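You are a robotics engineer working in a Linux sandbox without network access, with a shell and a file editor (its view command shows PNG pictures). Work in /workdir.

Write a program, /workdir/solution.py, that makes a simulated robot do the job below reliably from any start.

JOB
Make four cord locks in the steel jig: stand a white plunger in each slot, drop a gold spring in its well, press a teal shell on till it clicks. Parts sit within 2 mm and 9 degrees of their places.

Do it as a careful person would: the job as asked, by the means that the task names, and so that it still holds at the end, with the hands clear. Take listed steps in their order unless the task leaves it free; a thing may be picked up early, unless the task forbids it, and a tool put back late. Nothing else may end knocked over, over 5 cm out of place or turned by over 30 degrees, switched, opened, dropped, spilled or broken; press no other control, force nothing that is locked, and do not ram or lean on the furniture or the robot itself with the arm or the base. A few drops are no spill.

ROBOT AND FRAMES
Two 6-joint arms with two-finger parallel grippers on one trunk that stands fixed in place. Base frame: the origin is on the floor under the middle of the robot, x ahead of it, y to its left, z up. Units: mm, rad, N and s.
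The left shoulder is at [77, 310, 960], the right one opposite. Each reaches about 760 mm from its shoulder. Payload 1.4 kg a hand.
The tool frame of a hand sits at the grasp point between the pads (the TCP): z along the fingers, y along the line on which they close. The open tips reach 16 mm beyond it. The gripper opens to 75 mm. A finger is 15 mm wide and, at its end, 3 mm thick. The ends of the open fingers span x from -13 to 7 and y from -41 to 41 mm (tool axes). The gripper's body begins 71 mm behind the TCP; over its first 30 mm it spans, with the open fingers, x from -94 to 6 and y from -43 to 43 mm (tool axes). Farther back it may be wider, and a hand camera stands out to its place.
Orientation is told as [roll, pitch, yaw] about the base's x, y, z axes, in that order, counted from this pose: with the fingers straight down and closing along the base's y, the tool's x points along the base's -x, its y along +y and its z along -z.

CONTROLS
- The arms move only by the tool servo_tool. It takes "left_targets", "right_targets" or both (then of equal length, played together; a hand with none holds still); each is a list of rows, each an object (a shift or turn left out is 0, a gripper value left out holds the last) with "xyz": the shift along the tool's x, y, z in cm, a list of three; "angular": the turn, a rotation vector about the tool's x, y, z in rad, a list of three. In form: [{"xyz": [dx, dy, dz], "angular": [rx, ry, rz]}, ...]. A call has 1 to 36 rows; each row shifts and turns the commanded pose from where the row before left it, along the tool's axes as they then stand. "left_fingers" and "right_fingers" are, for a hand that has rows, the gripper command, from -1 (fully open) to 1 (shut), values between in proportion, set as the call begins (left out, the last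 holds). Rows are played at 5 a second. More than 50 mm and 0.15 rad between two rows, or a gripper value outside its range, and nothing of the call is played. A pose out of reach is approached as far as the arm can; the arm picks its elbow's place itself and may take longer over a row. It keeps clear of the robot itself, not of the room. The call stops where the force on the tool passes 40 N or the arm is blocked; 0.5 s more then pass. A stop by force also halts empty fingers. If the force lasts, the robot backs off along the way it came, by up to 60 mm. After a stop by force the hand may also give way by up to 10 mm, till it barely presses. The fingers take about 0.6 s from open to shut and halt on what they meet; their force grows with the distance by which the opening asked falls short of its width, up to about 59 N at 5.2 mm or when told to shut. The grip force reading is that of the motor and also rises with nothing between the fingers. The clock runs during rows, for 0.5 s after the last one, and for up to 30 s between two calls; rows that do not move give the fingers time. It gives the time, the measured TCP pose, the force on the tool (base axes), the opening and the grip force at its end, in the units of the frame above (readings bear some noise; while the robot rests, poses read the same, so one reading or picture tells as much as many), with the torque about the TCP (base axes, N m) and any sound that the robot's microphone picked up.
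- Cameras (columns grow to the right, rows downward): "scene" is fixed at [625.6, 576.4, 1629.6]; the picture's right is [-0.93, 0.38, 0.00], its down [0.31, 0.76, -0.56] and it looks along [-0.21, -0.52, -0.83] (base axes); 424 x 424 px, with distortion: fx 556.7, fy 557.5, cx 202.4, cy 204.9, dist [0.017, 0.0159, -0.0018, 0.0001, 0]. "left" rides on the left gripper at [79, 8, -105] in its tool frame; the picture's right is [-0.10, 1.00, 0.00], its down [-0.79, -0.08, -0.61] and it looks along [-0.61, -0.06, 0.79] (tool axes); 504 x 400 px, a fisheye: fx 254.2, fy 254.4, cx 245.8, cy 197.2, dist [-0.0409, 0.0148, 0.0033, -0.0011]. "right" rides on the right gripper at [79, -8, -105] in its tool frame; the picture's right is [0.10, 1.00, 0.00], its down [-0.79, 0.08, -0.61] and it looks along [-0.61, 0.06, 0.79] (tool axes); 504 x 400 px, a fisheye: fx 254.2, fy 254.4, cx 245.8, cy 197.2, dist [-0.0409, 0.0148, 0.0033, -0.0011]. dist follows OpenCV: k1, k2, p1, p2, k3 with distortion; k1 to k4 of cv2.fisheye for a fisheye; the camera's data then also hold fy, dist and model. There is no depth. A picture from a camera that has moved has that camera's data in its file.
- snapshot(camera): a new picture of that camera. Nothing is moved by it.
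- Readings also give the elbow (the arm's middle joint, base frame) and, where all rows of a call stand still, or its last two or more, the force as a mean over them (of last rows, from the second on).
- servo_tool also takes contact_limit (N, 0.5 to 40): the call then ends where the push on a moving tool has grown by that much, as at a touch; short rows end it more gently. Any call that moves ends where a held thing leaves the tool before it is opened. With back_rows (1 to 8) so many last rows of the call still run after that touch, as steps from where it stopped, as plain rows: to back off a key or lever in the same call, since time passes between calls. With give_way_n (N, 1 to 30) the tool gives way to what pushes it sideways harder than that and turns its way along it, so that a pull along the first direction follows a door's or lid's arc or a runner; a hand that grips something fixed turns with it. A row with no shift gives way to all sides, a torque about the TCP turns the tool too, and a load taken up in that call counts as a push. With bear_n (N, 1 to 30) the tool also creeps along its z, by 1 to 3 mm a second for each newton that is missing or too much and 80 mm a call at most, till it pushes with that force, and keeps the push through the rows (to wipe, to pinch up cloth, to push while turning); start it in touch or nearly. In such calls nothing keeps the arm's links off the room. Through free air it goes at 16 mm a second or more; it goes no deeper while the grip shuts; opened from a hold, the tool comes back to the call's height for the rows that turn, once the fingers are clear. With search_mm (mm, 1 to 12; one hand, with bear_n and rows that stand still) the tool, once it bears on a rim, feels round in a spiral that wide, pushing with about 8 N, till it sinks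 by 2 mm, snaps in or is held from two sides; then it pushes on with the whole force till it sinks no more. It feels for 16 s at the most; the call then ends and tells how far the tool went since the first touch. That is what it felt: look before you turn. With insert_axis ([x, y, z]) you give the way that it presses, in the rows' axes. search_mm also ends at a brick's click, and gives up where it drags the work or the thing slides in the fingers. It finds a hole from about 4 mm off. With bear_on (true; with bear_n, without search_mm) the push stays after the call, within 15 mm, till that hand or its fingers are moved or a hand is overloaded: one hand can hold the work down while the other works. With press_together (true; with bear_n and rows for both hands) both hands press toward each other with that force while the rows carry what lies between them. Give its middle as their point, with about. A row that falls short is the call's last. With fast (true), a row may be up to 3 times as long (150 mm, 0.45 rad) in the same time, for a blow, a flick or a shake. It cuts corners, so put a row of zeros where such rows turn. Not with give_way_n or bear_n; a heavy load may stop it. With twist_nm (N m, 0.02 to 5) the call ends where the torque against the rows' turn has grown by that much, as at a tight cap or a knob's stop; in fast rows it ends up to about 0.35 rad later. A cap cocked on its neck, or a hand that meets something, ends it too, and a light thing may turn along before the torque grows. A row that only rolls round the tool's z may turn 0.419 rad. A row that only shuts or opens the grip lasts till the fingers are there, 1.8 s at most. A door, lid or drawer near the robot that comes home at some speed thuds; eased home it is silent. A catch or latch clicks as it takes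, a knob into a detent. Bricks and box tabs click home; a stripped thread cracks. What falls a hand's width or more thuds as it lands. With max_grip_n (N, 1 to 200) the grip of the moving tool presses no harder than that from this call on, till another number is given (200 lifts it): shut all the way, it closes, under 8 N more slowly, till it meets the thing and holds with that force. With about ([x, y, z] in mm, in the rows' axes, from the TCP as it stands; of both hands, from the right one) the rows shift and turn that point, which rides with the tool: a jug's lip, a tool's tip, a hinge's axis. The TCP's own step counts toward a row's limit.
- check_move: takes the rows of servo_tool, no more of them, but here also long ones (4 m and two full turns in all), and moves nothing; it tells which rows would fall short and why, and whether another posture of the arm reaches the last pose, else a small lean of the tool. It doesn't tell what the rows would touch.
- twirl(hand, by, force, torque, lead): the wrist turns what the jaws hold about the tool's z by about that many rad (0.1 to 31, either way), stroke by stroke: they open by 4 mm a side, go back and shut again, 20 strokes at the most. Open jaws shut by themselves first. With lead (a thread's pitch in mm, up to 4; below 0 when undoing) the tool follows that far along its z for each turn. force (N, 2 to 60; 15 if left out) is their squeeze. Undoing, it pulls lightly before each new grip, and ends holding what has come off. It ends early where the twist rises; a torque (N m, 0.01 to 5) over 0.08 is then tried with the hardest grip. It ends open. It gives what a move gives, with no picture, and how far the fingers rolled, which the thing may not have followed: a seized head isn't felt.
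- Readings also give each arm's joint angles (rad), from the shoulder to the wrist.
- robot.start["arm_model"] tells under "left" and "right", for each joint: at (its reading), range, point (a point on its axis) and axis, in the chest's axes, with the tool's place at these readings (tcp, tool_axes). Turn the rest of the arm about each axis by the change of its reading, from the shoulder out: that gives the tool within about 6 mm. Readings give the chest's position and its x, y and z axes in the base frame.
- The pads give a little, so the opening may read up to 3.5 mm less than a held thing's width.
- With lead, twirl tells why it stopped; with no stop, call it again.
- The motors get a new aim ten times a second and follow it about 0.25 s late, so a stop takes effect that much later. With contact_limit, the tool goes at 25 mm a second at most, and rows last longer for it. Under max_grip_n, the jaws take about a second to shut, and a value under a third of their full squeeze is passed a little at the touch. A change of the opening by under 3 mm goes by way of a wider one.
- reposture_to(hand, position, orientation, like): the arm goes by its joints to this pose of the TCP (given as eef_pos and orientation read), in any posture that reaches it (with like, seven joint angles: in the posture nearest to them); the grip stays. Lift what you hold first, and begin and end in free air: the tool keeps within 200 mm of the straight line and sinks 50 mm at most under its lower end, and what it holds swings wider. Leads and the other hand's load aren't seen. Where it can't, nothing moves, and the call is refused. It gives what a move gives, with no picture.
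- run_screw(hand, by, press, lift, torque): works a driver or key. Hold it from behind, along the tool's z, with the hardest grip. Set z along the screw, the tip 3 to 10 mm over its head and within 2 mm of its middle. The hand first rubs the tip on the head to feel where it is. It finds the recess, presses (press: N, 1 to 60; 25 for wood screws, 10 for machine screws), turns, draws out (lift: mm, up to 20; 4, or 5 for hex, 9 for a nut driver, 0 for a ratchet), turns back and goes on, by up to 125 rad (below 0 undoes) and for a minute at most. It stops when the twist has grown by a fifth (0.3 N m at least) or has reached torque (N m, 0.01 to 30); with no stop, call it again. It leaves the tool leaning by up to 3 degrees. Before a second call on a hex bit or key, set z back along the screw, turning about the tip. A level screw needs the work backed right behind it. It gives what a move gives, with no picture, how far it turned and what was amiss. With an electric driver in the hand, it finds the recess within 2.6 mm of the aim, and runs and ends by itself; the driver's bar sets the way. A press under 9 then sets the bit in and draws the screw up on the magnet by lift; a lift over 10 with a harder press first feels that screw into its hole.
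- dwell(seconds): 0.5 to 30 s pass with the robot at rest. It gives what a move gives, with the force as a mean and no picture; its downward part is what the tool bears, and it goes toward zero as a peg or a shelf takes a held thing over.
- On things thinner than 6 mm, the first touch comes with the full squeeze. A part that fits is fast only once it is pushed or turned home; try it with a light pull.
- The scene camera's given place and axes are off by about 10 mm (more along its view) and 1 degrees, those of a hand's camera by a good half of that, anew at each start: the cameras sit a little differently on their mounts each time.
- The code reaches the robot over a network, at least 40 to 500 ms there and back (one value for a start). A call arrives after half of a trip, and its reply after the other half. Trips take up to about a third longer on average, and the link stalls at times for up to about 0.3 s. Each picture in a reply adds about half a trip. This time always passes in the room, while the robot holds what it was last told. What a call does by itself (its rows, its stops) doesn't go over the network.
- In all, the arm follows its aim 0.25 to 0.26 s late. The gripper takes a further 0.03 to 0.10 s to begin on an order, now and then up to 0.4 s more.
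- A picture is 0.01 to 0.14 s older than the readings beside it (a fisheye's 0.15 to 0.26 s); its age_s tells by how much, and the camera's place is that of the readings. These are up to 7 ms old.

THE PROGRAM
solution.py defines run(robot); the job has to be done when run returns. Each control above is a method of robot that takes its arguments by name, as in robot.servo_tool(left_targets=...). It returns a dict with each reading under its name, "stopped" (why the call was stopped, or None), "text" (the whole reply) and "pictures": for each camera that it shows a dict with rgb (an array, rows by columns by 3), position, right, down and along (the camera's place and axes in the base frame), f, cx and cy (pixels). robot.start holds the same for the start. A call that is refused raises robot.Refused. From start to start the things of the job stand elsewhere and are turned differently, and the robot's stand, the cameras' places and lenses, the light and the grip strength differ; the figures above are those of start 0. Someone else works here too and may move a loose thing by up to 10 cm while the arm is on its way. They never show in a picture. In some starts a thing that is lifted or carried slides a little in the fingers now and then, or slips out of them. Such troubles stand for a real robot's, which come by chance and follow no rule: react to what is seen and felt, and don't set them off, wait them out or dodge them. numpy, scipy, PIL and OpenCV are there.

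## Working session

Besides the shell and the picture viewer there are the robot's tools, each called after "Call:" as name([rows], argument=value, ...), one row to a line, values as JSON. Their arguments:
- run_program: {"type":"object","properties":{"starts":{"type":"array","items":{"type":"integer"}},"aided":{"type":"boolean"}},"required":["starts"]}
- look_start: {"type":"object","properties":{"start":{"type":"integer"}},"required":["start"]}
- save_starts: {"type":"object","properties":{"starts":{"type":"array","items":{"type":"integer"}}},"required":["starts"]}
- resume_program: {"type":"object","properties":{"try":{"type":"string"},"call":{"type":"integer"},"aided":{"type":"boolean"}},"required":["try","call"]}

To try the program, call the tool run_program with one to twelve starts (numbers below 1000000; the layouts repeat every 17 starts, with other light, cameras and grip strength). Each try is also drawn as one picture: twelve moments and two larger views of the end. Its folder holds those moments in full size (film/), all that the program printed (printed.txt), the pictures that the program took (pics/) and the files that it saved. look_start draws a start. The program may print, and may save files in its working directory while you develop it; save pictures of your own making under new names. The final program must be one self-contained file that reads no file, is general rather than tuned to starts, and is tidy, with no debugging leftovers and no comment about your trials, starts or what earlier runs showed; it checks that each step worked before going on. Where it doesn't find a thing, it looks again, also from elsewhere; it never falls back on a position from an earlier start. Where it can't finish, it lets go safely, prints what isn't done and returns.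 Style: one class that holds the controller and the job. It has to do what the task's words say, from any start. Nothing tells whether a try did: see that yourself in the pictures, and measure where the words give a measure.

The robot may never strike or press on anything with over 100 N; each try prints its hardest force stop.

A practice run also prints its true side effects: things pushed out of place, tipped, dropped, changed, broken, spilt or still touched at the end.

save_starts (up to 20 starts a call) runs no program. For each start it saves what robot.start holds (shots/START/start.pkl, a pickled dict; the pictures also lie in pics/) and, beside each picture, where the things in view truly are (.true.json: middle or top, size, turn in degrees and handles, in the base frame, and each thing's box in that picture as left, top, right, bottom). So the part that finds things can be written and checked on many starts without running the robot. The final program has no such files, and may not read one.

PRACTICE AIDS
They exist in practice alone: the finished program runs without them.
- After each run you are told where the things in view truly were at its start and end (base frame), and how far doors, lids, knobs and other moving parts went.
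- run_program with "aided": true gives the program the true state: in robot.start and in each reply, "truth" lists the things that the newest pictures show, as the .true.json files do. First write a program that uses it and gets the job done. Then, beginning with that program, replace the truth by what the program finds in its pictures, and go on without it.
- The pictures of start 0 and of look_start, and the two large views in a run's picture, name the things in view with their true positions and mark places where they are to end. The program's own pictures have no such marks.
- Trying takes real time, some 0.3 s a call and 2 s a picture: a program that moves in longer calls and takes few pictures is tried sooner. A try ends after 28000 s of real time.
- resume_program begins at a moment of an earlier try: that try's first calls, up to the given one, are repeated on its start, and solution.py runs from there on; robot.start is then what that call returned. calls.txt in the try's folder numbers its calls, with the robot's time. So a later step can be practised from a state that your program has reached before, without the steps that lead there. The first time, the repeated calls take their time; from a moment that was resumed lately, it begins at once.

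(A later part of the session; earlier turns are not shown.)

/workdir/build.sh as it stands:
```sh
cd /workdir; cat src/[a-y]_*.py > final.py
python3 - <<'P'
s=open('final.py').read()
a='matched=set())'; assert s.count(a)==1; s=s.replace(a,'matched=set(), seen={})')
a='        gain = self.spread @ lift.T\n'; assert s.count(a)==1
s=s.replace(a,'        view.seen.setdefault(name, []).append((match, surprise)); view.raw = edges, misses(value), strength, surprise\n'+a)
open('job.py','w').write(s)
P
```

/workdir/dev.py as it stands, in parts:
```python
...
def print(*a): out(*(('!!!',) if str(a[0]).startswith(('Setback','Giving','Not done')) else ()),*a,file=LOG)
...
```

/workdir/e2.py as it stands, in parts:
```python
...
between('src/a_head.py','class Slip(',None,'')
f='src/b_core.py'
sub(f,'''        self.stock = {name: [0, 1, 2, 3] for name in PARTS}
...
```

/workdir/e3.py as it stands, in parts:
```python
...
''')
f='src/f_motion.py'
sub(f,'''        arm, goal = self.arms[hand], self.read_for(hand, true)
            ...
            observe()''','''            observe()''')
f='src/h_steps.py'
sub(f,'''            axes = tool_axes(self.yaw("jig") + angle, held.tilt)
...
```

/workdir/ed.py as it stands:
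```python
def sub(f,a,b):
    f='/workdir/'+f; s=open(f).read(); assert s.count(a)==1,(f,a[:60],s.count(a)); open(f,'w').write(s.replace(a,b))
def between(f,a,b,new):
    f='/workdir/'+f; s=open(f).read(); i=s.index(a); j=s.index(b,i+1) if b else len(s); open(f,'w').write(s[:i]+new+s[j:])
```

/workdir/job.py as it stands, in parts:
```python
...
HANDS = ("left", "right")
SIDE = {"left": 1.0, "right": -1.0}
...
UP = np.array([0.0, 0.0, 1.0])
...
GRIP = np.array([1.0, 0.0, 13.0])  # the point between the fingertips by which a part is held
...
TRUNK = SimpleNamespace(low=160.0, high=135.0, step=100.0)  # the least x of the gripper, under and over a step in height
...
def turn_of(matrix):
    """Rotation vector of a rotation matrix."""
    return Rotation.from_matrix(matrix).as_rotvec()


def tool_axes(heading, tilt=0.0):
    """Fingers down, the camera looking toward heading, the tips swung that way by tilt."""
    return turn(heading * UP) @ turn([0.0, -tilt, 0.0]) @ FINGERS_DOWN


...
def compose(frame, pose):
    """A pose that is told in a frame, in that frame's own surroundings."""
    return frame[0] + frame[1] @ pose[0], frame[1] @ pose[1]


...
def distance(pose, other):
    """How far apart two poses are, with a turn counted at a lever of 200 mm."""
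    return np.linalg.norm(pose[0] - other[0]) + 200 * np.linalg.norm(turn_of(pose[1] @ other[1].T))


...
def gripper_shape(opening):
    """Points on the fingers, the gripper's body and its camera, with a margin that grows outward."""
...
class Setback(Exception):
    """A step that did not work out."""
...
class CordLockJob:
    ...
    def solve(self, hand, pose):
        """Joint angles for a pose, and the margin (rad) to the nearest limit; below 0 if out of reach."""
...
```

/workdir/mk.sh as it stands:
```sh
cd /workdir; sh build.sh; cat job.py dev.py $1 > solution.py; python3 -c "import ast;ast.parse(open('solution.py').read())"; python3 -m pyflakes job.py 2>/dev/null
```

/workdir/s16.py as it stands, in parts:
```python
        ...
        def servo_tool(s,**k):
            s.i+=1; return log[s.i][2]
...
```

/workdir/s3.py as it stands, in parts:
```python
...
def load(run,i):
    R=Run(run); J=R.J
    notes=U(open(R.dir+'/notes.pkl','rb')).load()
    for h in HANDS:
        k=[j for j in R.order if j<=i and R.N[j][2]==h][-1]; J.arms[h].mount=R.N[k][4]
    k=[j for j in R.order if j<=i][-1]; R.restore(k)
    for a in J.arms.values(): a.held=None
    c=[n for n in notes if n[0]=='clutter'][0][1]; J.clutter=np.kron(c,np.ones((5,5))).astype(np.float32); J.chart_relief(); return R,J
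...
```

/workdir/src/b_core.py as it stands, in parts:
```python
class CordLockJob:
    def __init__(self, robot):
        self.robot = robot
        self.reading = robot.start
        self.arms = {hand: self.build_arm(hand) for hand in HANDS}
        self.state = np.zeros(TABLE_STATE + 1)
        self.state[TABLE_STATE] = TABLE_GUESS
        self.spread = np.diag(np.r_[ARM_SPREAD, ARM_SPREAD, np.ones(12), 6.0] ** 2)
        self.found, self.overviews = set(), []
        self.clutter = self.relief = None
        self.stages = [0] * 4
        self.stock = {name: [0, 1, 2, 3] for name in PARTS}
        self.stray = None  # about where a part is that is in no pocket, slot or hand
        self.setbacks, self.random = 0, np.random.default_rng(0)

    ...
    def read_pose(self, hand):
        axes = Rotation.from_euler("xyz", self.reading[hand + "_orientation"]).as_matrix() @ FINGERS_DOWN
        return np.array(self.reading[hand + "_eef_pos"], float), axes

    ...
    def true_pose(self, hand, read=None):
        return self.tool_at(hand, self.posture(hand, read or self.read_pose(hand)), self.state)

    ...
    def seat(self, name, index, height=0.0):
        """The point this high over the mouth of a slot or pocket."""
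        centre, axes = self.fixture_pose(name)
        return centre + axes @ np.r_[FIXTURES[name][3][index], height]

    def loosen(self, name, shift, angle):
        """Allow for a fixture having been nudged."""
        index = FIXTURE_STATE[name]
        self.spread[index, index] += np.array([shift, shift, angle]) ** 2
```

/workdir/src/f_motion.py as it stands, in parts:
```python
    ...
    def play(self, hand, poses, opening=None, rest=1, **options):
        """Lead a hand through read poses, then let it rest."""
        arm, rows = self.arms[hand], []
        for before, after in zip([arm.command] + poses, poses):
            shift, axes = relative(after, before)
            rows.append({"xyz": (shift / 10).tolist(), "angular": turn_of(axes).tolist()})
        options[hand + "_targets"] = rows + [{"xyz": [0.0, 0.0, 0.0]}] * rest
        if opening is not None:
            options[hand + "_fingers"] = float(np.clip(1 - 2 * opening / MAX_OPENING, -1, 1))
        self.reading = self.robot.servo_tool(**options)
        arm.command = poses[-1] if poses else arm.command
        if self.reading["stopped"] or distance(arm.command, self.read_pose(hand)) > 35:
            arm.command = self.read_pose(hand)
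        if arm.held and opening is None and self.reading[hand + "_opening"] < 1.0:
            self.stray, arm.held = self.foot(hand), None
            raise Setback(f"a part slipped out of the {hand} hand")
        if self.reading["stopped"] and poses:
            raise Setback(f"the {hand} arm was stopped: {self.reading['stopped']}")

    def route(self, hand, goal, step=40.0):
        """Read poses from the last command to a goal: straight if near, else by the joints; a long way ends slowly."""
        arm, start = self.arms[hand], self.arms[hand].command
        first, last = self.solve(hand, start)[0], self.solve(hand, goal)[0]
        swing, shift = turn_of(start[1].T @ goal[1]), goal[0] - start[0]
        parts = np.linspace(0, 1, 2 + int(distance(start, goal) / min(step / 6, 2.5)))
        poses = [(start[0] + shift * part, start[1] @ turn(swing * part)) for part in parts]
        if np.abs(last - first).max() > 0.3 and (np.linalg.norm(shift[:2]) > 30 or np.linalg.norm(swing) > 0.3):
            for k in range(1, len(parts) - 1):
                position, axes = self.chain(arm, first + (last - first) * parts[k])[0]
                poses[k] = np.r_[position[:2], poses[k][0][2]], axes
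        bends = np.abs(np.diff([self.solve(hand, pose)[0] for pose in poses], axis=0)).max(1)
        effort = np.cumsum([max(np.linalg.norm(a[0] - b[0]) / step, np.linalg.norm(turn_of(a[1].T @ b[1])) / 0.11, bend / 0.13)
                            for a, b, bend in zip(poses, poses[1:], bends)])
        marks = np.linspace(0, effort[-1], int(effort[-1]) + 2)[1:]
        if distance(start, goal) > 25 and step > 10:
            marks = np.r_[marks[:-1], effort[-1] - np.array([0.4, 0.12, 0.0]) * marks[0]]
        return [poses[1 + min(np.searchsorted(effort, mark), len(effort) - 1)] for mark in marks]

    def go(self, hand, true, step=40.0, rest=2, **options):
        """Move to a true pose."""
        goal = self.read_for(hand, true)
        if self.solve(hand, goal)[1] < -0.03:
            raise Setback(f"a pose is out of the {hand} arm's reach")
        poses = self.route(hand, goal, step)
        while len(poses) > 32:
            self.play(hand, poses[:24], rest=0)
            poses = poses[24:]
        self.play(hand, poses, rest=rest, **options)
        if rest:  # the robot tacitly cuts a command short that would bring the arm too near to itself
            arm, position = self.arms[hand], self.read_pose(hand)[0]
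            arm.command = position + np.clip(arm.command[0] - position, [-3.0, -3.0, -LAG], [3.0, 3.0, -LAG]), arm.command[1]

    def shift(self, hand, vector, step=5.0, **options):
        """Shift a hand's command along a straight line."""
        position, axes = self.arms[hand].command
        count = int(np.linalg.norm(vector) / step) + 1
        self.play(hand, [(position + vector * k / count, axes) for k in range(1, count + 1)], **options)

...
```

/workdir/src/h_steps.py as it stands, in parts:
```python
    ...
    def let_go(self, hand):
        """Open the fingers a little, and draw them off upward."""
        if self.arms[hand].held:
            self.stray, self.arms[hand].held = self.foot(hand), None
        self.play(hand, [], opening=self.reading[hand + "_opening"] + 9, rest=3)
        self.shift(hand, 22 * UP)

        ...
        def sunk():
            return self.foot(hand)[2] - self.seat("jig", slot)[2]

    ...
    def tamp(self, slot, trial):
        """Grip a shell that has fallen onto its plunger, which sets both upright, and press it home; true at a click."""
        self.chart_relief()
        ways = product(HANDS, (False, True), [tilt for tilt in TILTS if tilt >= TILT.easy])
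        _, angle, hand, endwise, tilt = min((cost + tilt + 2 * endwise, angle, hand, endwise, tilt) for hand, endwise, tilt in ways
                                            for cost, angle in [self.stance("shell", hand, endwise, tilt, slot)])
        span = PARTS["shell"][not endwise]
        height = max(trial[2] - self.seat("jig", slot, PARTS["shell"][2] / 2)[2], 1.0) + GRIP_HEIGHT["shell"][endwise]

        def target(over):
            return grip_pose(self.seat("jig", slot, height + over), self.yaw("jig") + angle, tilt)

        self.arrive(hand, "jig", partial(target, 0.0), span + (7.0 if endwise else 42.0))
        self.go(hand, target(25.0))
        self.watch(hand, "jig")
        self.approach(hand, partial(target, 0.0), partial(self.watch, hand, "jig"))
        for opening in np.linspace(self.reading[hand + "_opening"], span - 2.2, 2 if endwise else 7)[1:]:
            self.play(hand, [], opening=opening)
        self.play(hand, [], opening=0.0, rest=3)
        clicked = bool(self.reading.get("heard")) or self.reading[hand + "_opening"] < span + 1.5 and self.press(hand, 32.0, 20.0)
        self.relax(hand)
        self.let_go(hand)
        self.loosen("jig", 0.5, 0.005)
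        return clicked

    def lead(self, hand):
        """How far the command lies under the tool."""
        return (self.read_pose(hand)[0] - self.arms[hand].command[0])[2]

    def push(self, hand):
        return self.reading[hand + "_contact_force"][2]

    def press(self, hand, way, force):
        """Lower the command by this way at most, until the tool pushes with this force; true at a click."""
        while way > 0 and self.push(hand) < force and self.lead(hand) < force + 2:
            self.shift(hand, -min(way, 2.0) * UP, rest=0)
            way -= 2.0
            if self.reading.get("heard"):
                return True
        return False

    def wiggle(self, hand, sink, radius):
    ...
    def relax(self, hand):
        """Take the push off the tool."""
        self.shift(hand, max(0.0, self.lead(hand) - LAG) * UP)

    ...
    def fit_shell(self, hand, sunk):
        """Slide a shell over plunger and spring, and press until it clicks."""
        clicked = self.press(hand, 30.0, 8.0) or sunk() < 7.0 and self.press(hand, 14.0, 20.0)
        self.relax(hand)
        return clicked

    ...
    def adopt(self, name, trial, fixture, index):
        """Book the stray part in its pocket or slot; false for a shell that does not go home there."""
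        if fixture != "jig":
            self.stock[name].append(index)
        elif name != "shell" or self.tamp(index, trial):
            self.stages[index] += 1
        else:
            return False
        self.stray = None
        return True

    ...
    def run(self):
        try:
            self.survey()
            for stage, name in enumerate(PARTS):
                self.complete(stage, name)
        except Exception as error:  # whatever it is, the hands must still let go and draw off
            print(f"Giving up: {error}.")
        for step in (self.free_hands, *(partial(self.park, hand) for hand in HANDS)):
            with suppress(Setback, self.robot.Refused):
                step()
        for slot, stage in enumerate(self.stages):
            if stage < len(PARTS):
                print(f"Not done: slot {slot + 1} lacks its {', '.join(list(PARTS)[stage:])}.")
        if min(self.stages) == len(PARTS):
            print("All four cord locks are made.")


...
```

View /workdir/pics/m.png

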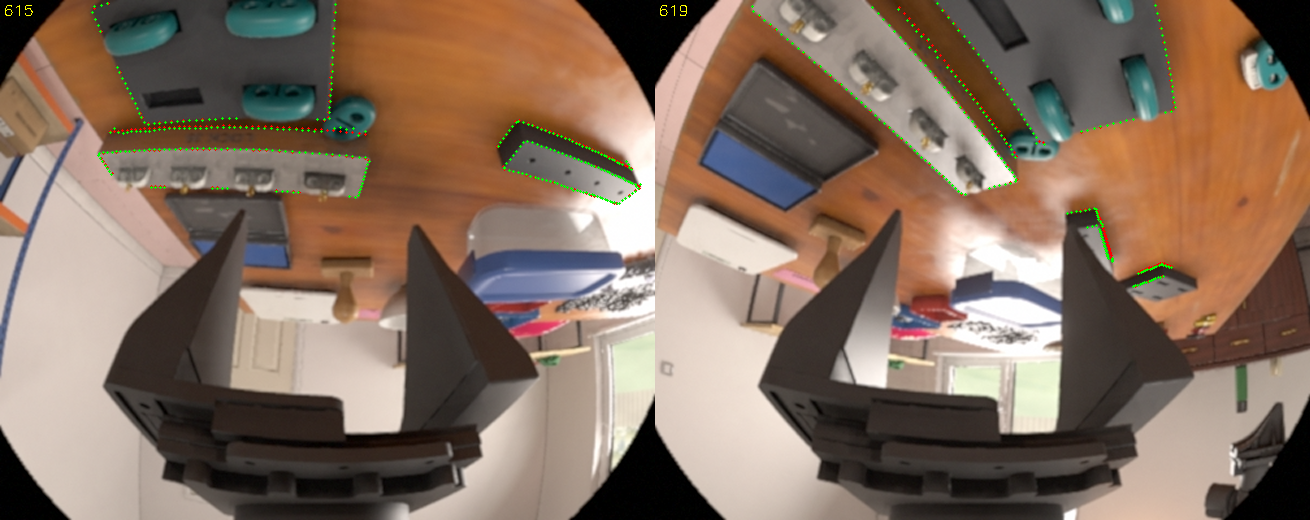

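```bash
cd /workdir && rm -rf src_bak8 && cp -r src src_bak8 && python3 - <<'P'
from ed import *
sub('src/b_core.py','''        self.stages = [0] * 4
''','''        self.stages, self.latched = [0] * 4, set()  # for each slot how many parts it has; the slots that have clicked
''')
sub('src/f_motion.py','''        self.reading = self.robot.servo_tool(**options)
        arm.command = poses[-1] if poses else arm.command
''','''        try:
            self.reading = self.robot.servo_tool(**options)
        except self.robot.Refused as refusal:
            raise Setback(f"a move of the {hand} arm was refused: {refusal}") from refusal
        if self.clicked():
            tips = compose(self.true_pose(hand), (GRIP, np.eye(3)))[0]
            self.latched.add(min(range(4), key=lambda slot: np.linalg.norm(self.seat("jig", slot) - tips)))
        arm.command = poses[-1] if poses else arm.command
''')
sub('src/f_motion.py','''    def route(self, hand, goal, step=40.0):''','''    def clicked(self):
        return "snap" in str(self.reading.get("heard"))

    def route(self, hand, goal, step=40.0):''')
sub('src/f_motion.py','''                poses[k] = np.r_[position[:2], poses[k][0][2]], axes
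''','''                intrusion = max(0.0, TRUNK.high - (position[0] + gripper_shape(0.0) @ axes[0]).min())
                berth = intrusion * min(1.0, 10 * parts[k], 10 - 10 * parts[k])
                poses[k] = np.array([position[0] + berth, position[1], poses[k][0][2]]), axes
''')
sub('src/f_motion.py','''        poses = self.route(hand, goal, step)
        while len(poses) > 32:
            self.play(hand, poses[:24], rest=0)
            poses = poses[24:]
        self.play(hand, poses, rest=rest, **options)
''','''        poses = self.route(hand, goal, step)
        while len(poses) > 32:
            self.play(hand, poses[:24], rest=0)
            poses = poses[24:]
        self.play(hand, poses, rest=rest, **options)
        if distance(goal, self.read_pose(hand)) > 60:
            raise Setback(f"the {hand} arm stops short of its goal")
''')
sub('src/h_steps.py','''        self.play(hand, [], opening=0.0, rest=3)
        clicked = bool(self.reading.get("heard")) or self.reading[hand + "_opening"] < span + 1.5 and self.press(hand, 32.0, 20.0)
        self.relax(hand)
        self.let_go(hand)
        self.loosen("jig", 0.5, 0.005)
        return clicked
''','''        self.play(hand, [], opening=0.0, rest=3)
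        if slot not in self.latched and 1.0 < self.reading[hand + "_opening"] < span + 1.5:
            self.press(hand, 32.0, 20.0)
        self.relax(hand)
        self.let_go(hand)
        self.loosen("jig", 0.5, 0.005)
        return slot in self.latched
''')
sub('src/h_steps.py','''    def press(self, hand, way, force):
        """Lower the command by this way at most, until the tool pushes with this force; true at a click."""
        while way > 0 and self.push(hand) < force and self.lead(hand) < force + 2:
            self.shift(hand, -min(way, 2.0) * UP, rest=0)
            way -= 2.0
            if self.reading.get("heard"):
                return True
        return False
''','''    def press(self, hand, way, force, sway=np.inf):
        """Lower the command by this way at most, until the tool pushes with this force or sways aside; true at a click."""
        start = self.read_pose(hand)[0]
        while way > 0 and self.push(hand) < force and self.lead(hand) < force + 2:
            self.shift(hand, -min(way, 2.0) * UP, rest=0)
            way -= 2.0
            if self.clicked() or np.linalg.norm((self.read_pose(hand)[0] - start)[:2]) > sway:
                return self.clicked()
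        return False
''')
sub('src/h_steps.py','''self.press(hand, 30.0, 8.0) or sunk() < 7.0 and self.press(hand, 14.0, 20.0)''','''self.press(hand, 30.0, 8.0, sway=5.0) or sunk() < 7.0 and self.press(hand, 14.0, 20.0, sway=4.0)''')
sub('src/h_steps.py','''        elif name != "shell" or self.tamp(index, trial):''','''        elif name != "shell" or index in self.latched or self.tamp(index, trial):''')
sub('src/h_steps.py','''            with suppress(Setback, self.robot.Refused):''','''            with suppress(Setback):''')
P
cat src/c_vision.py src/d_filter.py | grep -n "robot\.\|def "; grep -n "robot\." src/e_*.py
```

```text
3:    def make_view(self, hand, picture):
13:    def project(view, camera, points):
22:    def rays(view, camera, pixels):
30:    def fill_hull(self, mask, view, camera, points, value=0, margin=0):
36:    def mask_gripper(self, view):
55:    def is_free(mask, pixels):
59:    def find_edges(self, view, camera, edges, reach):
77:    def calibrate_fingers(self, views):
94:        def mount(change):
110:            def misses(value):
128:    def drift(self, view):
141:    def camera_on(self, view, name, state):
145:    def standing(self, name):
154:    def visible_edges(self, view, name, camera):
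183:    def fit(self, view, name, guess, followed):
193:        def twist(value):
197:        def misses(value):
230:    def accept(self, fit, needed):
src/e_search.py:118:        return self.make_view(hand, self.robot.snapshot(camera=hand)["pictures"][hand])
```

```bash
cd /workdir && sh build.sh && sed -n 1,40p off.py && cat > t34.py <<'P'
from off import *
import pickle
L=pickle.load(open('runs/027_start132/log.pkl','rb'))
class R: start=L[0][2]; Refused=Exception
J=CordLockJob(R); rng=np.random.default_rng(0); worst=[0,0,1e9,1e9]; n=0; lens=[]
def rnd(hand):
    while True:
        p=np.array([rng.uniform(170,330),SIDE[hand]*rng.uniform(-50,460),868.]),tool_axes(rng.uniform(-3.1,3.1),rng.uniform(-0.5,0.8))
        if J.solve(hand,p)[1]>0 and (p[0][0]+gripper_shape(0.0)@p[1][0]).min()>135: return p
for k in range(300):
    hand=HANDS[k%2]; a,b=rnd(hand),rnd(hand); J.arms[hand].command=a; P=[a]+J.route(hand,b)
    st=max(np.linalg.norm(p[0]-q[0]) for p,q in zip(P,P[1:])); tu=max(np.linalg.norm(turn_of(p[1].T@q[1])) for p,q in zip(P,P[1:]))
    mx=min((p[0][0]+gripper_shape(0.0)@p[1][0]).min() for p in P); mg=min(J.solve(hand,p)[1] for p in P)
    lens.append((st,tu,mx,mg,len(P)))
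A=np.array(lens); print(np.percentile(A,[0,1,5,50,95,100],axis=0).round(3))
P
python3 t34.py
```

```text
import pickle, json, glob, copy, sys, numpy as np, cv2, time
from types import SimpleNamespace
import job
from job import *
np.set_printoptions(suppress=True,linewidth=200,precision=2)
def save(name,im): cv2.imwrite(name,np.clip(im,0,255).astype(np.uint8)[...,::-1])
def mk(st): return CordLockJob(SimpleNamespace(start=st))
def grid(ims,cols):
    ims=list(ims); h=max(i.shape[0] for i in ims); w=max(i.shape[1] for i in ims)
    ims=[np.pad(i,((0,h-i.shape[0]),(0,w-i.shape[1]),(0,0))) for i in ims]
    while len(ims)%cols: ims.append(ims[0]*0)
    return np.vstack([np.hstack(ims[i:i+cols]) for i in range(0,len(ims),cols)])
class U(pickle.Unpickler):
    def find_class(s,m,n): return getattr(job,n) if m.startswith('<') else super().find_class(m,n)
class Run:
    def __init__(s,name):
        s.dir=sorted(glob.glob(f'runs/{name}')+glob.glob(f'runs/{name}_*'))[0]; s.L=pickle.load(open(s.dir+'/log.pkl','rb')); s.N={}; s.order=[]
        for n in U(open(s.dir+'/notes.pkl','rb')).load():
            if n[0]=='look': s.N[n[1]]=n; s.order.append(n[1])
        s.J=mk(s.L[0][2]); s.snaps=[i for i,l in enumerate(s.L) if l[0]=='snapshot']
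        s.files=sorted((f for f in glob.glob(s.dir+'/pics/*.png') if int(f.split('/')[-1].split('_')[0])),key=lambda f:int(f.split('/')[-1].split('_')[0]))
        if len(s.files)!=len(s.snaps): print('pics',len(s.files),'snaps',len(s.snaps))
    def pic(s,i,cam):
        p=dict(s.L[i][2]['pictures'][cam])
        if 'rgb' not in p: p['rgb']=cv2.imread(s.files[s.snaps.index(i)])[...,::-1]
        return p
    def restore(s,i):
        J=s.J; n=s.N[i]; J.state=n[3].copy(); J.spread=n[6].copy(); a=J.arms[n[2]]; a.mount=n[4]; a.command=n[5]
        J.stages,J.stock,a.held,J.found=copy.deepcopy(n[7][:4])
    def view(s,i,before=False):
        J=s.J; n=s.N[i]; J.reading=next(r for _,_,r in s.L[i::-1] if 'left_eef_pos' in r); s.restore(i)
        if before:
            k=s.order.index(i); p=s.N[s.order[k-1]]; J.state=p[3].copy(); J.spread=p[6].copy()
            j=next((j for j in s.order[k-1::-1] if s.N[j][2]==n[2]),None)
            J.arms[n[2]].last_view=SimpleNamespace(read=s.read(j,n[2]),matched=set(J.found)) if j else None
        v=J.make_view(n[2],s.pic(i,n[2])); v.followed=set(); v.state=J.state.copy(); v.cam=J.camera_at(v.hand,v.posture,J.state); v.truth=s.L[i][2].get('truth'); v.tool=J.true_pose(v.hand); v.n=i; return v
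    def read(s,i,hand):
        J=s.J; old=J.reading; J.reading=next(r for _,_,r in s.L[i::-1] if 'left_eef_pos' in r); p=J.read_pose(hand); J.reading=old; return p
def crop(v,box=(190,90,320,220),k=5,gamma=0.8):
    im=cv2.resize(v.image[box[1]:box[3],box[0]:box[2]],None,fx=k,fy=k,interpolation=cv2.INTER_CUBIC); im=np.ascontiguousarray(255*(np.clip(im,0,255)/255)**gamma)
[[  2.32   0.02 130.24   0.     4.  ]
 [  3.07   0.03 134.03   0.01   6.  ]
 [  5.21   0.06 135.     0.05   8.  ]
 [ 13.74   0.11 161.66   0.4   17.  ]
 [ 38.78   0.12 216.07   0.65  37.  ]
 [ 41.14   0.12 263.58   0.84  47.  ]]
```

```bash
cd /workdir && sh mk.sh x14.py
```

```text
(no output)
```

Call:
run_program(starts=[149,140,147,141,144,142,150,157], aided=true)

```text
start 149: the program ran to its end; ended at 1499 s after 1100 calls; force stops 0; side effects: lk shell2 is still touched; picture: runs/028_start149/film.png
truly, at the start (base frame, mm): steel jig middle [249.0, 287.0, 750.0], turned -101.0 degrees; white plunger middle [355.0, 230.0, 762.0], turned -96.0 degrees; white plunger middle [349.0, 170.0, 762.0], turned -96.0 degrees; white plunger middle [403.0, 225.0, 762.0], turned -96.0 degrees; white plunger middle [396.0, 165.0, 762.0], turned -96.0 degrees; teal shell middle [319.0, -100.0, 763.0], turned -64.0 degrees; teal shell middle [345.0, -154.0, 763.0], turned -64.0 degrees; teal shell middle [362.0, -79.0, 763.0], turned -64.0 degrees; teal shell middle [388.0, -133.0, 763.0], turned -64.0 degrees; spring holder middle [252.0, 54.0, 749.0], turned -69.0 degrees; plunger holder middle [376.0, 198.0, 749.0], turned -96.0 degrees; finished teal lock middle [245.0, -120.0, 746.0], turned -78.0 degrees; shell holder middle [354.0, -117.0, 749.0], turned -64.0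 degrees; lid middle [510.0, 100.0, 799.0], turned 98.0 degrees; lidded box for finished locks middle [510.0, 100.0, 770.0], turned 98.0 degrees; clear bag of shells middle [597.0, 408.0, 752.0]
truly, at the end (base frame, mm): steel jig middle [249.0, 287.0, 750.0], turned -101.0 degrees; white plunger middle [236.0, 220.0, 765.0], turned -102.0 degrees; white plunger middle [245.0, 265.0, 765.0], turned -101.0 degrees; white plunger middle [261.0, 355.0, 765.0], turned 79.0 degrees; gold spring middle [235.0, 219.0, 771.0], turned -99.0 degrees; white plunger middle [254.0, 309.0, 765.0], turned 79.0 degrees; teal shell middle [319.0, -100.0, 763.0], turned -64.0 degrees; teal shell middle [433.0, -30.0, 782.0], turned -153.0 degrees; teal shell middle [362.0, -79.0, 763.0], turned -64.0 degrees; teal shell middle [245.0, 265.0, 773.0], turned -101.0 degrees; shell holder middle [354.0, -117.0, 749.0], turned -64.0 degrees; lid middle [510.0, 100.0, 799.0], turned 98.0 degrees; lidded box for finished locks middle [510.0, 100.0, 770.0], turned 98.0 degrees; CHECKED stamp middle [640.0, -80.0, 779.0], turned 100.0 degrees; spring holder middle [250.0, 53.0, 749.0], turned -69.0 degrees; finished teal lock middle [245.0, -120.0, 746.0], turned -78.0 degrees
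END stages [2, 3, 2, 2] calls 1101

start 140: the program ran to its end; ended at 1293 s after 1016 calls; force stops 0; side effects: none; picture: runs/028_start140/film.png
truly, at the start (base frame, mm): steel jig middle [248.0, 255.0, 750.0], turned -88.0 degrees; white plunger middle [346.0, 287.0, 762.0], turned -89.0 degrees; gold spring middle [327.0, 168.0, 760.0], turned 88.0 degrees; white plunger middle [347.0, 227.0, 762.0], turned -89.0 degrees; gold spring middle [326.0, 132.0, 760.0], turned 158.0 degrees; white plunger middle [394.0, 288.0, 762.0], turned -89.0 degrees; white plunger middle [395.0, 228.0, 762.0], turned -89.0 degrees; teal shell middle [365.0, -39.0, 763.0], turned -79.0 degrees; teal shell middle [377.0, -98.0, 763.0], turned -79.0 degrees; teal shell middle [412.0, -30.0, 763.0], turned -79.0 degrees; teal shell middle [424.0, -89.0, 763.0], turned -79.0 degrees; finished teal lock middle [245.0, -120.0, 746.0], turned -78.0 degrees; shell holder middle [395.0, -64.0, 749.0], turned -79.0 degrees; spring holder middle [325.0, 114.0, 749.0], turned -92.0 degrees; plunger holder middle [370.0, 258.0, 749.0], turned -89.0 degrees; lid middle [510.0, 100.0, 799.0], turned 98.0 degrees
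truly, at the end (base frame, mm): steel jig middle [248.0, 255.0, 750.0], turned -88.0 degrees; white plunger middle [251.0, 186.0, 765.0], turned -88.0 degrees; white plunger middle [247.0, 278.0, 765.0], turned -88.0 degrees; white plunger middle [249.0, 232.0, 765.0], turned 92.0 degrees; white plunger middle [245.0, 324.0, 765.0], turned 92.0 degrees; teal shell middle [247.0, 278.0, 773.0], turned -88.0 degrees; teal shell middle [249.0, 232.0, 773.0], turned 93.0 degrees; teal shell middle [245.0, 324.0, 773.0], turned 92.0 degrees; teal shell middle [251.0, 186.0, 773.0], turned 92.0 degrees; plunger holder middle [370.0, 258.0, 749.0], turned -89.0 degrees; finished teal lock middle [245.0, -120.0, 746.0], turned -78.0 degrees; clear bag of shells middle [597.0, 408.0, 752.0]; spring holder middle [325.0, 114.0, 749.0], turned -92.0 degrees
END stages [3, 3, 3, 3] calls 1017

start 147: the program ran to its end; ended at 1865 s after 1100 calls; force stops 0; side effects: lk shell4 is still touched; picture: runs/028_start147/film.png
truly, at the start (base frame, mm): steel jig middle [515.0, -60.0, 750.0], turned -90.0 degrees; white plunger middle [453.0, 138.0, 762.0], turned -72.0 degrees; white plunger middle [472.0, 81.0, 762.0], turned -72.0 degrees; white plunger middle [499.0, 153.0, 762.0], turned -72.0 degrees; white plunger middle [518.0, 96.0, 762.0], turned -72.0 degrees; teal shell middle [558.0, -228.0, 763.0], turned -111.0 degrees; teal shell middle [537.0, -284.0, 763.0], turned -111.0 degrees; teal shell middle [603.0, -245.0, 763.0], turned -111.0 degrees; teal shell middle [582.0, -301.0, 763.0], turned -111.0 degrees; finished teal lock middle [395.0, -220.0, 746.0], turned -78.0 degrees; narrow yellow prong middle [368.0, 513.0,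 745.0], turned -94.0 degrees; spring holder middle [426.0, -114.0, 749.0], turned -108.0 degrees; shell holder middle [570.0, -264.0, 749.0], turned -111.0 degrees; plunger holder middle [485.0, 117.0, 749.0], turned -72.0 degrees; lid middle [660.0, 0.0, 799.0], turned 98.0 degrees
truly, at the end (base frame, mm): steel jig middle [515.0, -60.0, 750.0], turned -90.0 degrees; white plunger middle [515.0, -129.0, 765.0], turned -90.0 degrees; gold spring middle [512.0, 9.0, 771.0], turned 90.0 degrees; white plunger middle [515.0, -83.0, 765.0], turned -90.0 degrees; white plunger middle [514.0, 9.0, 765.0], turned -90.0 degrees; gold spring middle [515.0, -83.0, 771.0], turned -121.0 degrees; white plunger middle [515.0, -37.0, 765.0], turned -90.0 degrees; teal shell middle [515.0, -37.0, 773.0], turned 90.0 degrees; teal shell middle [537.0, -284.0, 763.0], turned -111.0 degrees; teal shell middle [515.0, -129.0, 773.0], turned 91.0 degrees; teal shell middle [402.0, 138.0, 757.0], turned 175.0 degrees; plunger holder middle [489.0, 116.0, 749.0], turned -72.0 degrees; spring holder middle [426.0, -114.0, 749.0], turned -108.0 degrees; lidded box for finished locks middle [659.0, -1.0, 770.0], turned 104.0 degrees; lid middle [659.0, -1.0, 799.0], turned 104.0 degrees; finished teal lock middle [395.0, -220.0, 746.0], turned -78.0 degrees
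END stages [3, 2, 3, 2] calls 1101

start 141: the program ran to its end; ended at 832 s after 701 calls; force stops 0; side effects: none; picture: runs/028_start141/film.png
truly, at the start (base frame, mm): steel jig middle [494.0, 48.0, 750.0], turned -81.0 degrees; white plunger middle [355.0, 243.0, 762.0], turned -88.0 degrees; white plunger middle [357.0, 183.0, 762.0], turned -88.0 degrees; white plunger middle [402.0, 245.0, 762.0], turned -88.0 degrees; white plunger middle [405.0, 185.0, 762.0], turned -88.0 degrees; teal shell middle [499.0, -145.0, 763.0], turned -56.0 degrees; teal shell middle [532.0, -195.0, 763.0], turned -56.0 degrees; teal shell middle [538.0, -118.0, 763.0], turned -56.0 degrees; teal shell middle [572.0, -167.0, 763.0], turned -56.0 degrees; plunger holder middle [380.0, 214.0, 749.0], turned -88.0 degrees; spring holder middle [411.0, 71.0, 749.0], turned -105.0 degrees; finished teal lock middle [395.0, -120.0, 746.0], turned -78.0 degrees; lid middle [660.0, 100.0, 799.0], turned 98.0 degrees; lidded box for finished locks middle [660.0, 100.0, 770.0], turned 98.0 degrees; shell holder middle [535.0, -156.0, 749.0], turned -56.0 degrees
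truly, at the end (base frame, mm): steel jig middle [494.0, 48.0, 750.0], turned -81.0 degrees; white plunger middle [504.0, -20.0, 765.0], turned -82.0 degrees; teal shell middle [483.0, 116.0, 773.0], turned -82.0 degrees; teal shell middle [504.0, -20.0, 773.0], turned 97.0 degrees; teal shell middle [497.0, 25.0, 773.0], turned 100.0 degrees; teal shell middle [491.0, 71.0, 773.0], turned 99.0 degrees; plunger holder middle [380.0, 214.0, 749.0], turned -88.0 degrees; finished teal lock middle [395.0, -120.0, 746.0], turned -78.0 degrees
END stages [3, 3, 3, 3] calls 702

start 144: the program ran to its end; ended at 1326 s after 1101 calls; force stops 0; side effects: none; picture: runs/028_start144/film.png
truly, at the start (base frame, mm): steel jig middle [465.0, -60.0, 750.0], turned -90.0 degrees; white plunger middle [391.0, 158.0, 762.0], turned -84.0 degrees; white plunger middle [397.0, 98.0, 762.0], turned -84.0 degrees; white plunger middle [439.0, 163.0, 762.0], turned -84.0 degrees; white plunger middle [445.0, 104.0, 762.0], turned -84.0 degrees; teal shell middle [475.0, -217.0, 763.0], turned -93.0 degrees; teal shell middle [472.0, -277.0, 763.0], turned -93.0 degrees; teal shell middle [523.0, -219.0, 763.0], turned -93.0 degrees; teal shell middle [520.0, -279.0, 763.0], turned -93.0 degrees; finished teal lock middle [345.0, -220.0, 746.0], turned -78.0 degrees; narrow yellow prong middle [318.0, 513.0, 745.0], turned -94.0 degrees; shell holder middle [497.0, -248.0, 749.0], turned -93.0 degrees; spring holder middle [340.0, -28.0, 749.0], turned -121.0 degrees; plunger holder middle [418.0, 131.0, 749.0], turned -84.0 degrees; lid middle [610.0, 0.0, 799.0], turned 98.0 degrees; lidded box for finished locks middle [610.0, 0.0, 770.0],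 turned 98.0 degrees
truly, at the end (base frame, mm): steel jig middle [466.0, -60.0, 750.0], turned -90.0 degrees; white plunger middle [465.0, -37.0, 765.0], turned -90.0 degrees; gold spring middle [465.0, -129.0, 771.0], turned 44.0 degrees; white plunger middle [465.0, -130.0, 765.0], turned -91.0 degrees; gold spring middle [466.0, -82.0, 772.0], turned 123.0 degrees; white plunger middle [483.0, 4.0, 764.0], turned -111.0 degrees; gold spring middle [465.0, -37.0, 771.0], turned -172.0 degrees; white plunger middle [466.0, -83.0, 765.0], turned -90.0 degrees; gold spring middle [491.0, 1.0, 763.0], turned -125.0 degrees; teal shell middle [395.0, -15.0, 752.0], turned 104.0 degrees; teal shell middle [472.0, -277.0, 763.0], turned -93.0 degrees; teal shell middle [523.0, -219.0, 763.0], turned -93.0 degrees; teal shell middle [520.0, -279.0, 763.0], turned -93.0 degrees; spring holder middle [340.0, -28.0, 749.0], turned -121.0 degrees; plunger holder middle [418.0, 131.0, 749.0], turned -84.0 degrees; lid middle [610.0, 0.0, 799.0], turned 98.0 degrees
END stages [2, 2, 2, 2] calls 1102

start 142: the program ran to its end; ended at 1126 s after 785 calls; force stops 0; side effects: none; picture: runs/028_start142/film.png
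truly, at the start (base frame, mm): steel jig middle [570.0, -79.0, 750.0], turned -176.0 degrees; white plunger middle [441.0, 219.0, 762.0], turned -77.0 degrees; white plunger middle [455.0, 161.0, 762.0], turned -77.0 degrees; white plunger middle [488.0, 230.0, 762.0], turned -77.0 degrees; white plunger middle [502.0, 172.0, 762.0], turned -77.0 degrees; teal shell middle [555.0, -186.0, 763.0], turned -94.0 degrees; teal shell middle [550.0, -246.0, 763.0], turned -94.0 degrees; teal shell middle [603.0, -190.0, 763.0], turned -94.0 degrees; teal shell middle [598.0, -250.0, 763.0], turned -94.0 degrees; narrow yellow prong middle [368.0, 563.0, 745.0], turned -94.0 degrees; finished teal lock middle [395.0, -170.0, 746.0], turned -78.0 degrees; spring holder middle [385.0, -7.0, 749.0], turned -113.0 degrees; plunger holder middle [472.0, 196.0, 749.0], turned -77.0 degrees; shell holder middle [576.0, -218.0, 749.0], turned -94.0 degrees
truly, at the end (base frame, mm): steel jig middle [570.0, -79.0, 750.0], turned -176.0 degrees; white plunger middle [502.0, -84.0, 765.0], turned 5.0 degrees; white plunger middle [639.0, -74.0, 765.0], turned -176.0 degrees; white plunger middle [593.0, -77.0, 765.0], turned 4.0 degrees; gold spring middle [501.0, -83.0, 771.0], turned -117.0 degrees; white plunger middle [547.0, -81.0, 765.0], turned 4.0 degrees; teal shell middle [502.0, -84.0, 773.0], turned -176.0 degrees; teal shell middle [637.0, -74.0, 774.0], turned 4.0 degrees; teal shell middle [547.0, -81.0, 773.0], turned 4.0 degrees; teal shell middle [593.0, -77.0, 773.0], turned 4.0 degrees; narrow yellow prong middle [368.0, 563.0, 745.0], turned -94.0 degrees; finished teal lock middle [395.0, -170.0, 746.0], turned -78.0 degrees; plunger holder middle [471.0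, 195.0, 749.0], turned -77.0 degrees; shell holder middle [577.0, -218.0, 749.0], turned -94.0 degrees
END stages [3, 3, 3, 3] calls 786

start 150: the program ran to its end; ended at 1002 s after 755 calls; force stops 0; side effects: none; picture: runs/028_start150/film.png
truly, at the start (base frame, mm): steel jig middle [616.0, -130.0, 750.0], turned -1.0 degrees; white plunger middle [476.0, 114.0, 762.0], turned -76.0 degrees; white plunger middle [491.0, 56.0, 762.0], turned -76.0 degrees; white plunger middle [523.0, 126.0, 762.0], turned -76.0 degrees; white plunger middle [538.0, 67.0, 762.0], turned -76.0 degrees; teal shell middle [566.0, -240.0, 763.0], turned -113.0 degrees; teal shell middle [543.0, -296.0, 763.0], turned -113.0 degrees; teal shell middle [610.0, -259.0, 763.0], turned -113.0 degrees; teal shell middle [587.0, -314.0, 763.0], turned -113.0 degrees; narrow yellow prong middle [418.0, 513.0, 745.0], turned -94.0 degrees; finished teal lock middle [445.0, -220.0, 746.0], turned -78.0 degrees; spring holder middle [474.0, -111.0, 749.0], turned -100.0 degrees; shell holder middle [576.0, -277.0, 749.0], turned -113.0 degrees; plunger holder middle [507.0, 91.0, 749.0], turned -76.0 degrees
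truly, at the end (base frame, mm): steel jig middle [616.0, -130.0, 750.0], turned -1.0 degrees; white plunger middle [685.0, -130.0, 765.0], turned 179.0 degrees; gold spring middle [685.0, -130.0, 771.0], turned 31.0 degrees; white plunger middle [639.0, -130.0, 765.0], turned 179.0 degrees; white plunger middle [593.0, -129.0, 765.0], turned 179.0 degrees; white plunger middle [547.0, -129.0, 765.0], turned -1.0 degrees; teal shell middle [593.0, -129.0, 773.0], turned 178.0 degrees; teal shell middle [547.0, -129.0, 773.0], turned 179.0 degrees; teal shell middle [639.0, -130.0, 773.0], turned 179.0 degrees; teal shell middle [685.0, -76.0, 746.0], turned 125.0 degrees; narrow yellow prong middle [418.0, 513.0, 745.0], turned -94.0 degrees; finished teal lock middle [445.0, -220.0, 746.0], turned -78.0 degrees; shell holder middle [576.0, -277.0, 749.0], turned -113.0 degrees
END stages [3, 3, 3, 2] calls 756

start 157: the program ran to its end; ended at 787 s after 642 calls; force stops 0; side effects: none; picture: runs/028_start157/film.png
truly, at the start (base frame, mm): steel jig middle [248.0, 255.0, 750.0], turned -88.0 degrees; white plunger middle [346.0, 287.0, 762.0], turned -89.0 degrees; gold spring middle [327.0, 168.0, 760.0], turned 88.0 degrees; white plunger middle [347.0, 227.0, 762.0], turned -89.0 degrees; gold spring middle [326.0, 132.0, 760.0], turned 158.0 degrees; white plunger middle [394.0, 288.0, 762.0], turned -89.0 degrees; gold spring middle [324.0, 96.0, 760.0], turned -132.0 degrees; white plunger middle [395.0, 228.0, 762.0], turned -89.0 degrees; teal shell middle [365.0, -39.0, 763.0], turned -79.0 degrees; teal shell middle [377.0, -98.0, 763.0], turned -79.0 degrees; teal shell middle [412.0, -30.0, 763.0], turned -79.0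 degrees; teal shell middle [424.0, -89.0, 763.0], turned -79.0 degrees; finished teal lock middle [245.0, -120.0, 746.0], turned -78.0 degrees; plunger holder middle [370.0, 258.0, 749.0], turned -89.0 degrees; shell holder middle [395.0, -64.0, 749.0], turned -79.0 degrees; spring holder middle [325.0, 114.0, 749.0], turned -92.0 degrees
truly, at the end (base frame, mm): steel jig middle [248.0, 255.0, 750.0], turned -88.0 degrees; white plunger middle [249.0, 232.0, 765.0], turned -87.0 degrees; white plunger middle [247.0, 278.0, 765.0], turned -88.0 degrees; white plunger middle [251.0, 186.0, 765.0], turned -87.0 degrees; white plunger middle [245.0, 324.0, 765.0], turned 92.0 degrees; teal shell middle [247.0, 278.0, 773.0], turned -87.0 degrees; teal shell middle [249.0, 232.0, 773.0], turned -87.0 degrees; teal shell middle [245.0, 324.0, 773.0], turned 94.0 degrees; teal shell middle [251.0, 186.0, 773.0], turned -87.0 degrees; plunger holder middle [370.0, 258.0, 749.0], turned -89.0 degrees; clear bag of shells middle [597.0, 408.0, 752.0]; finished teal lock middle [245.0, -120.0, 746.0], turned -78.0 degrees; spring holder middle [325.0, 114.0, 749.0], turned -92.0 degrees
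END stages [3, 3, 3, 3] calls 643
```

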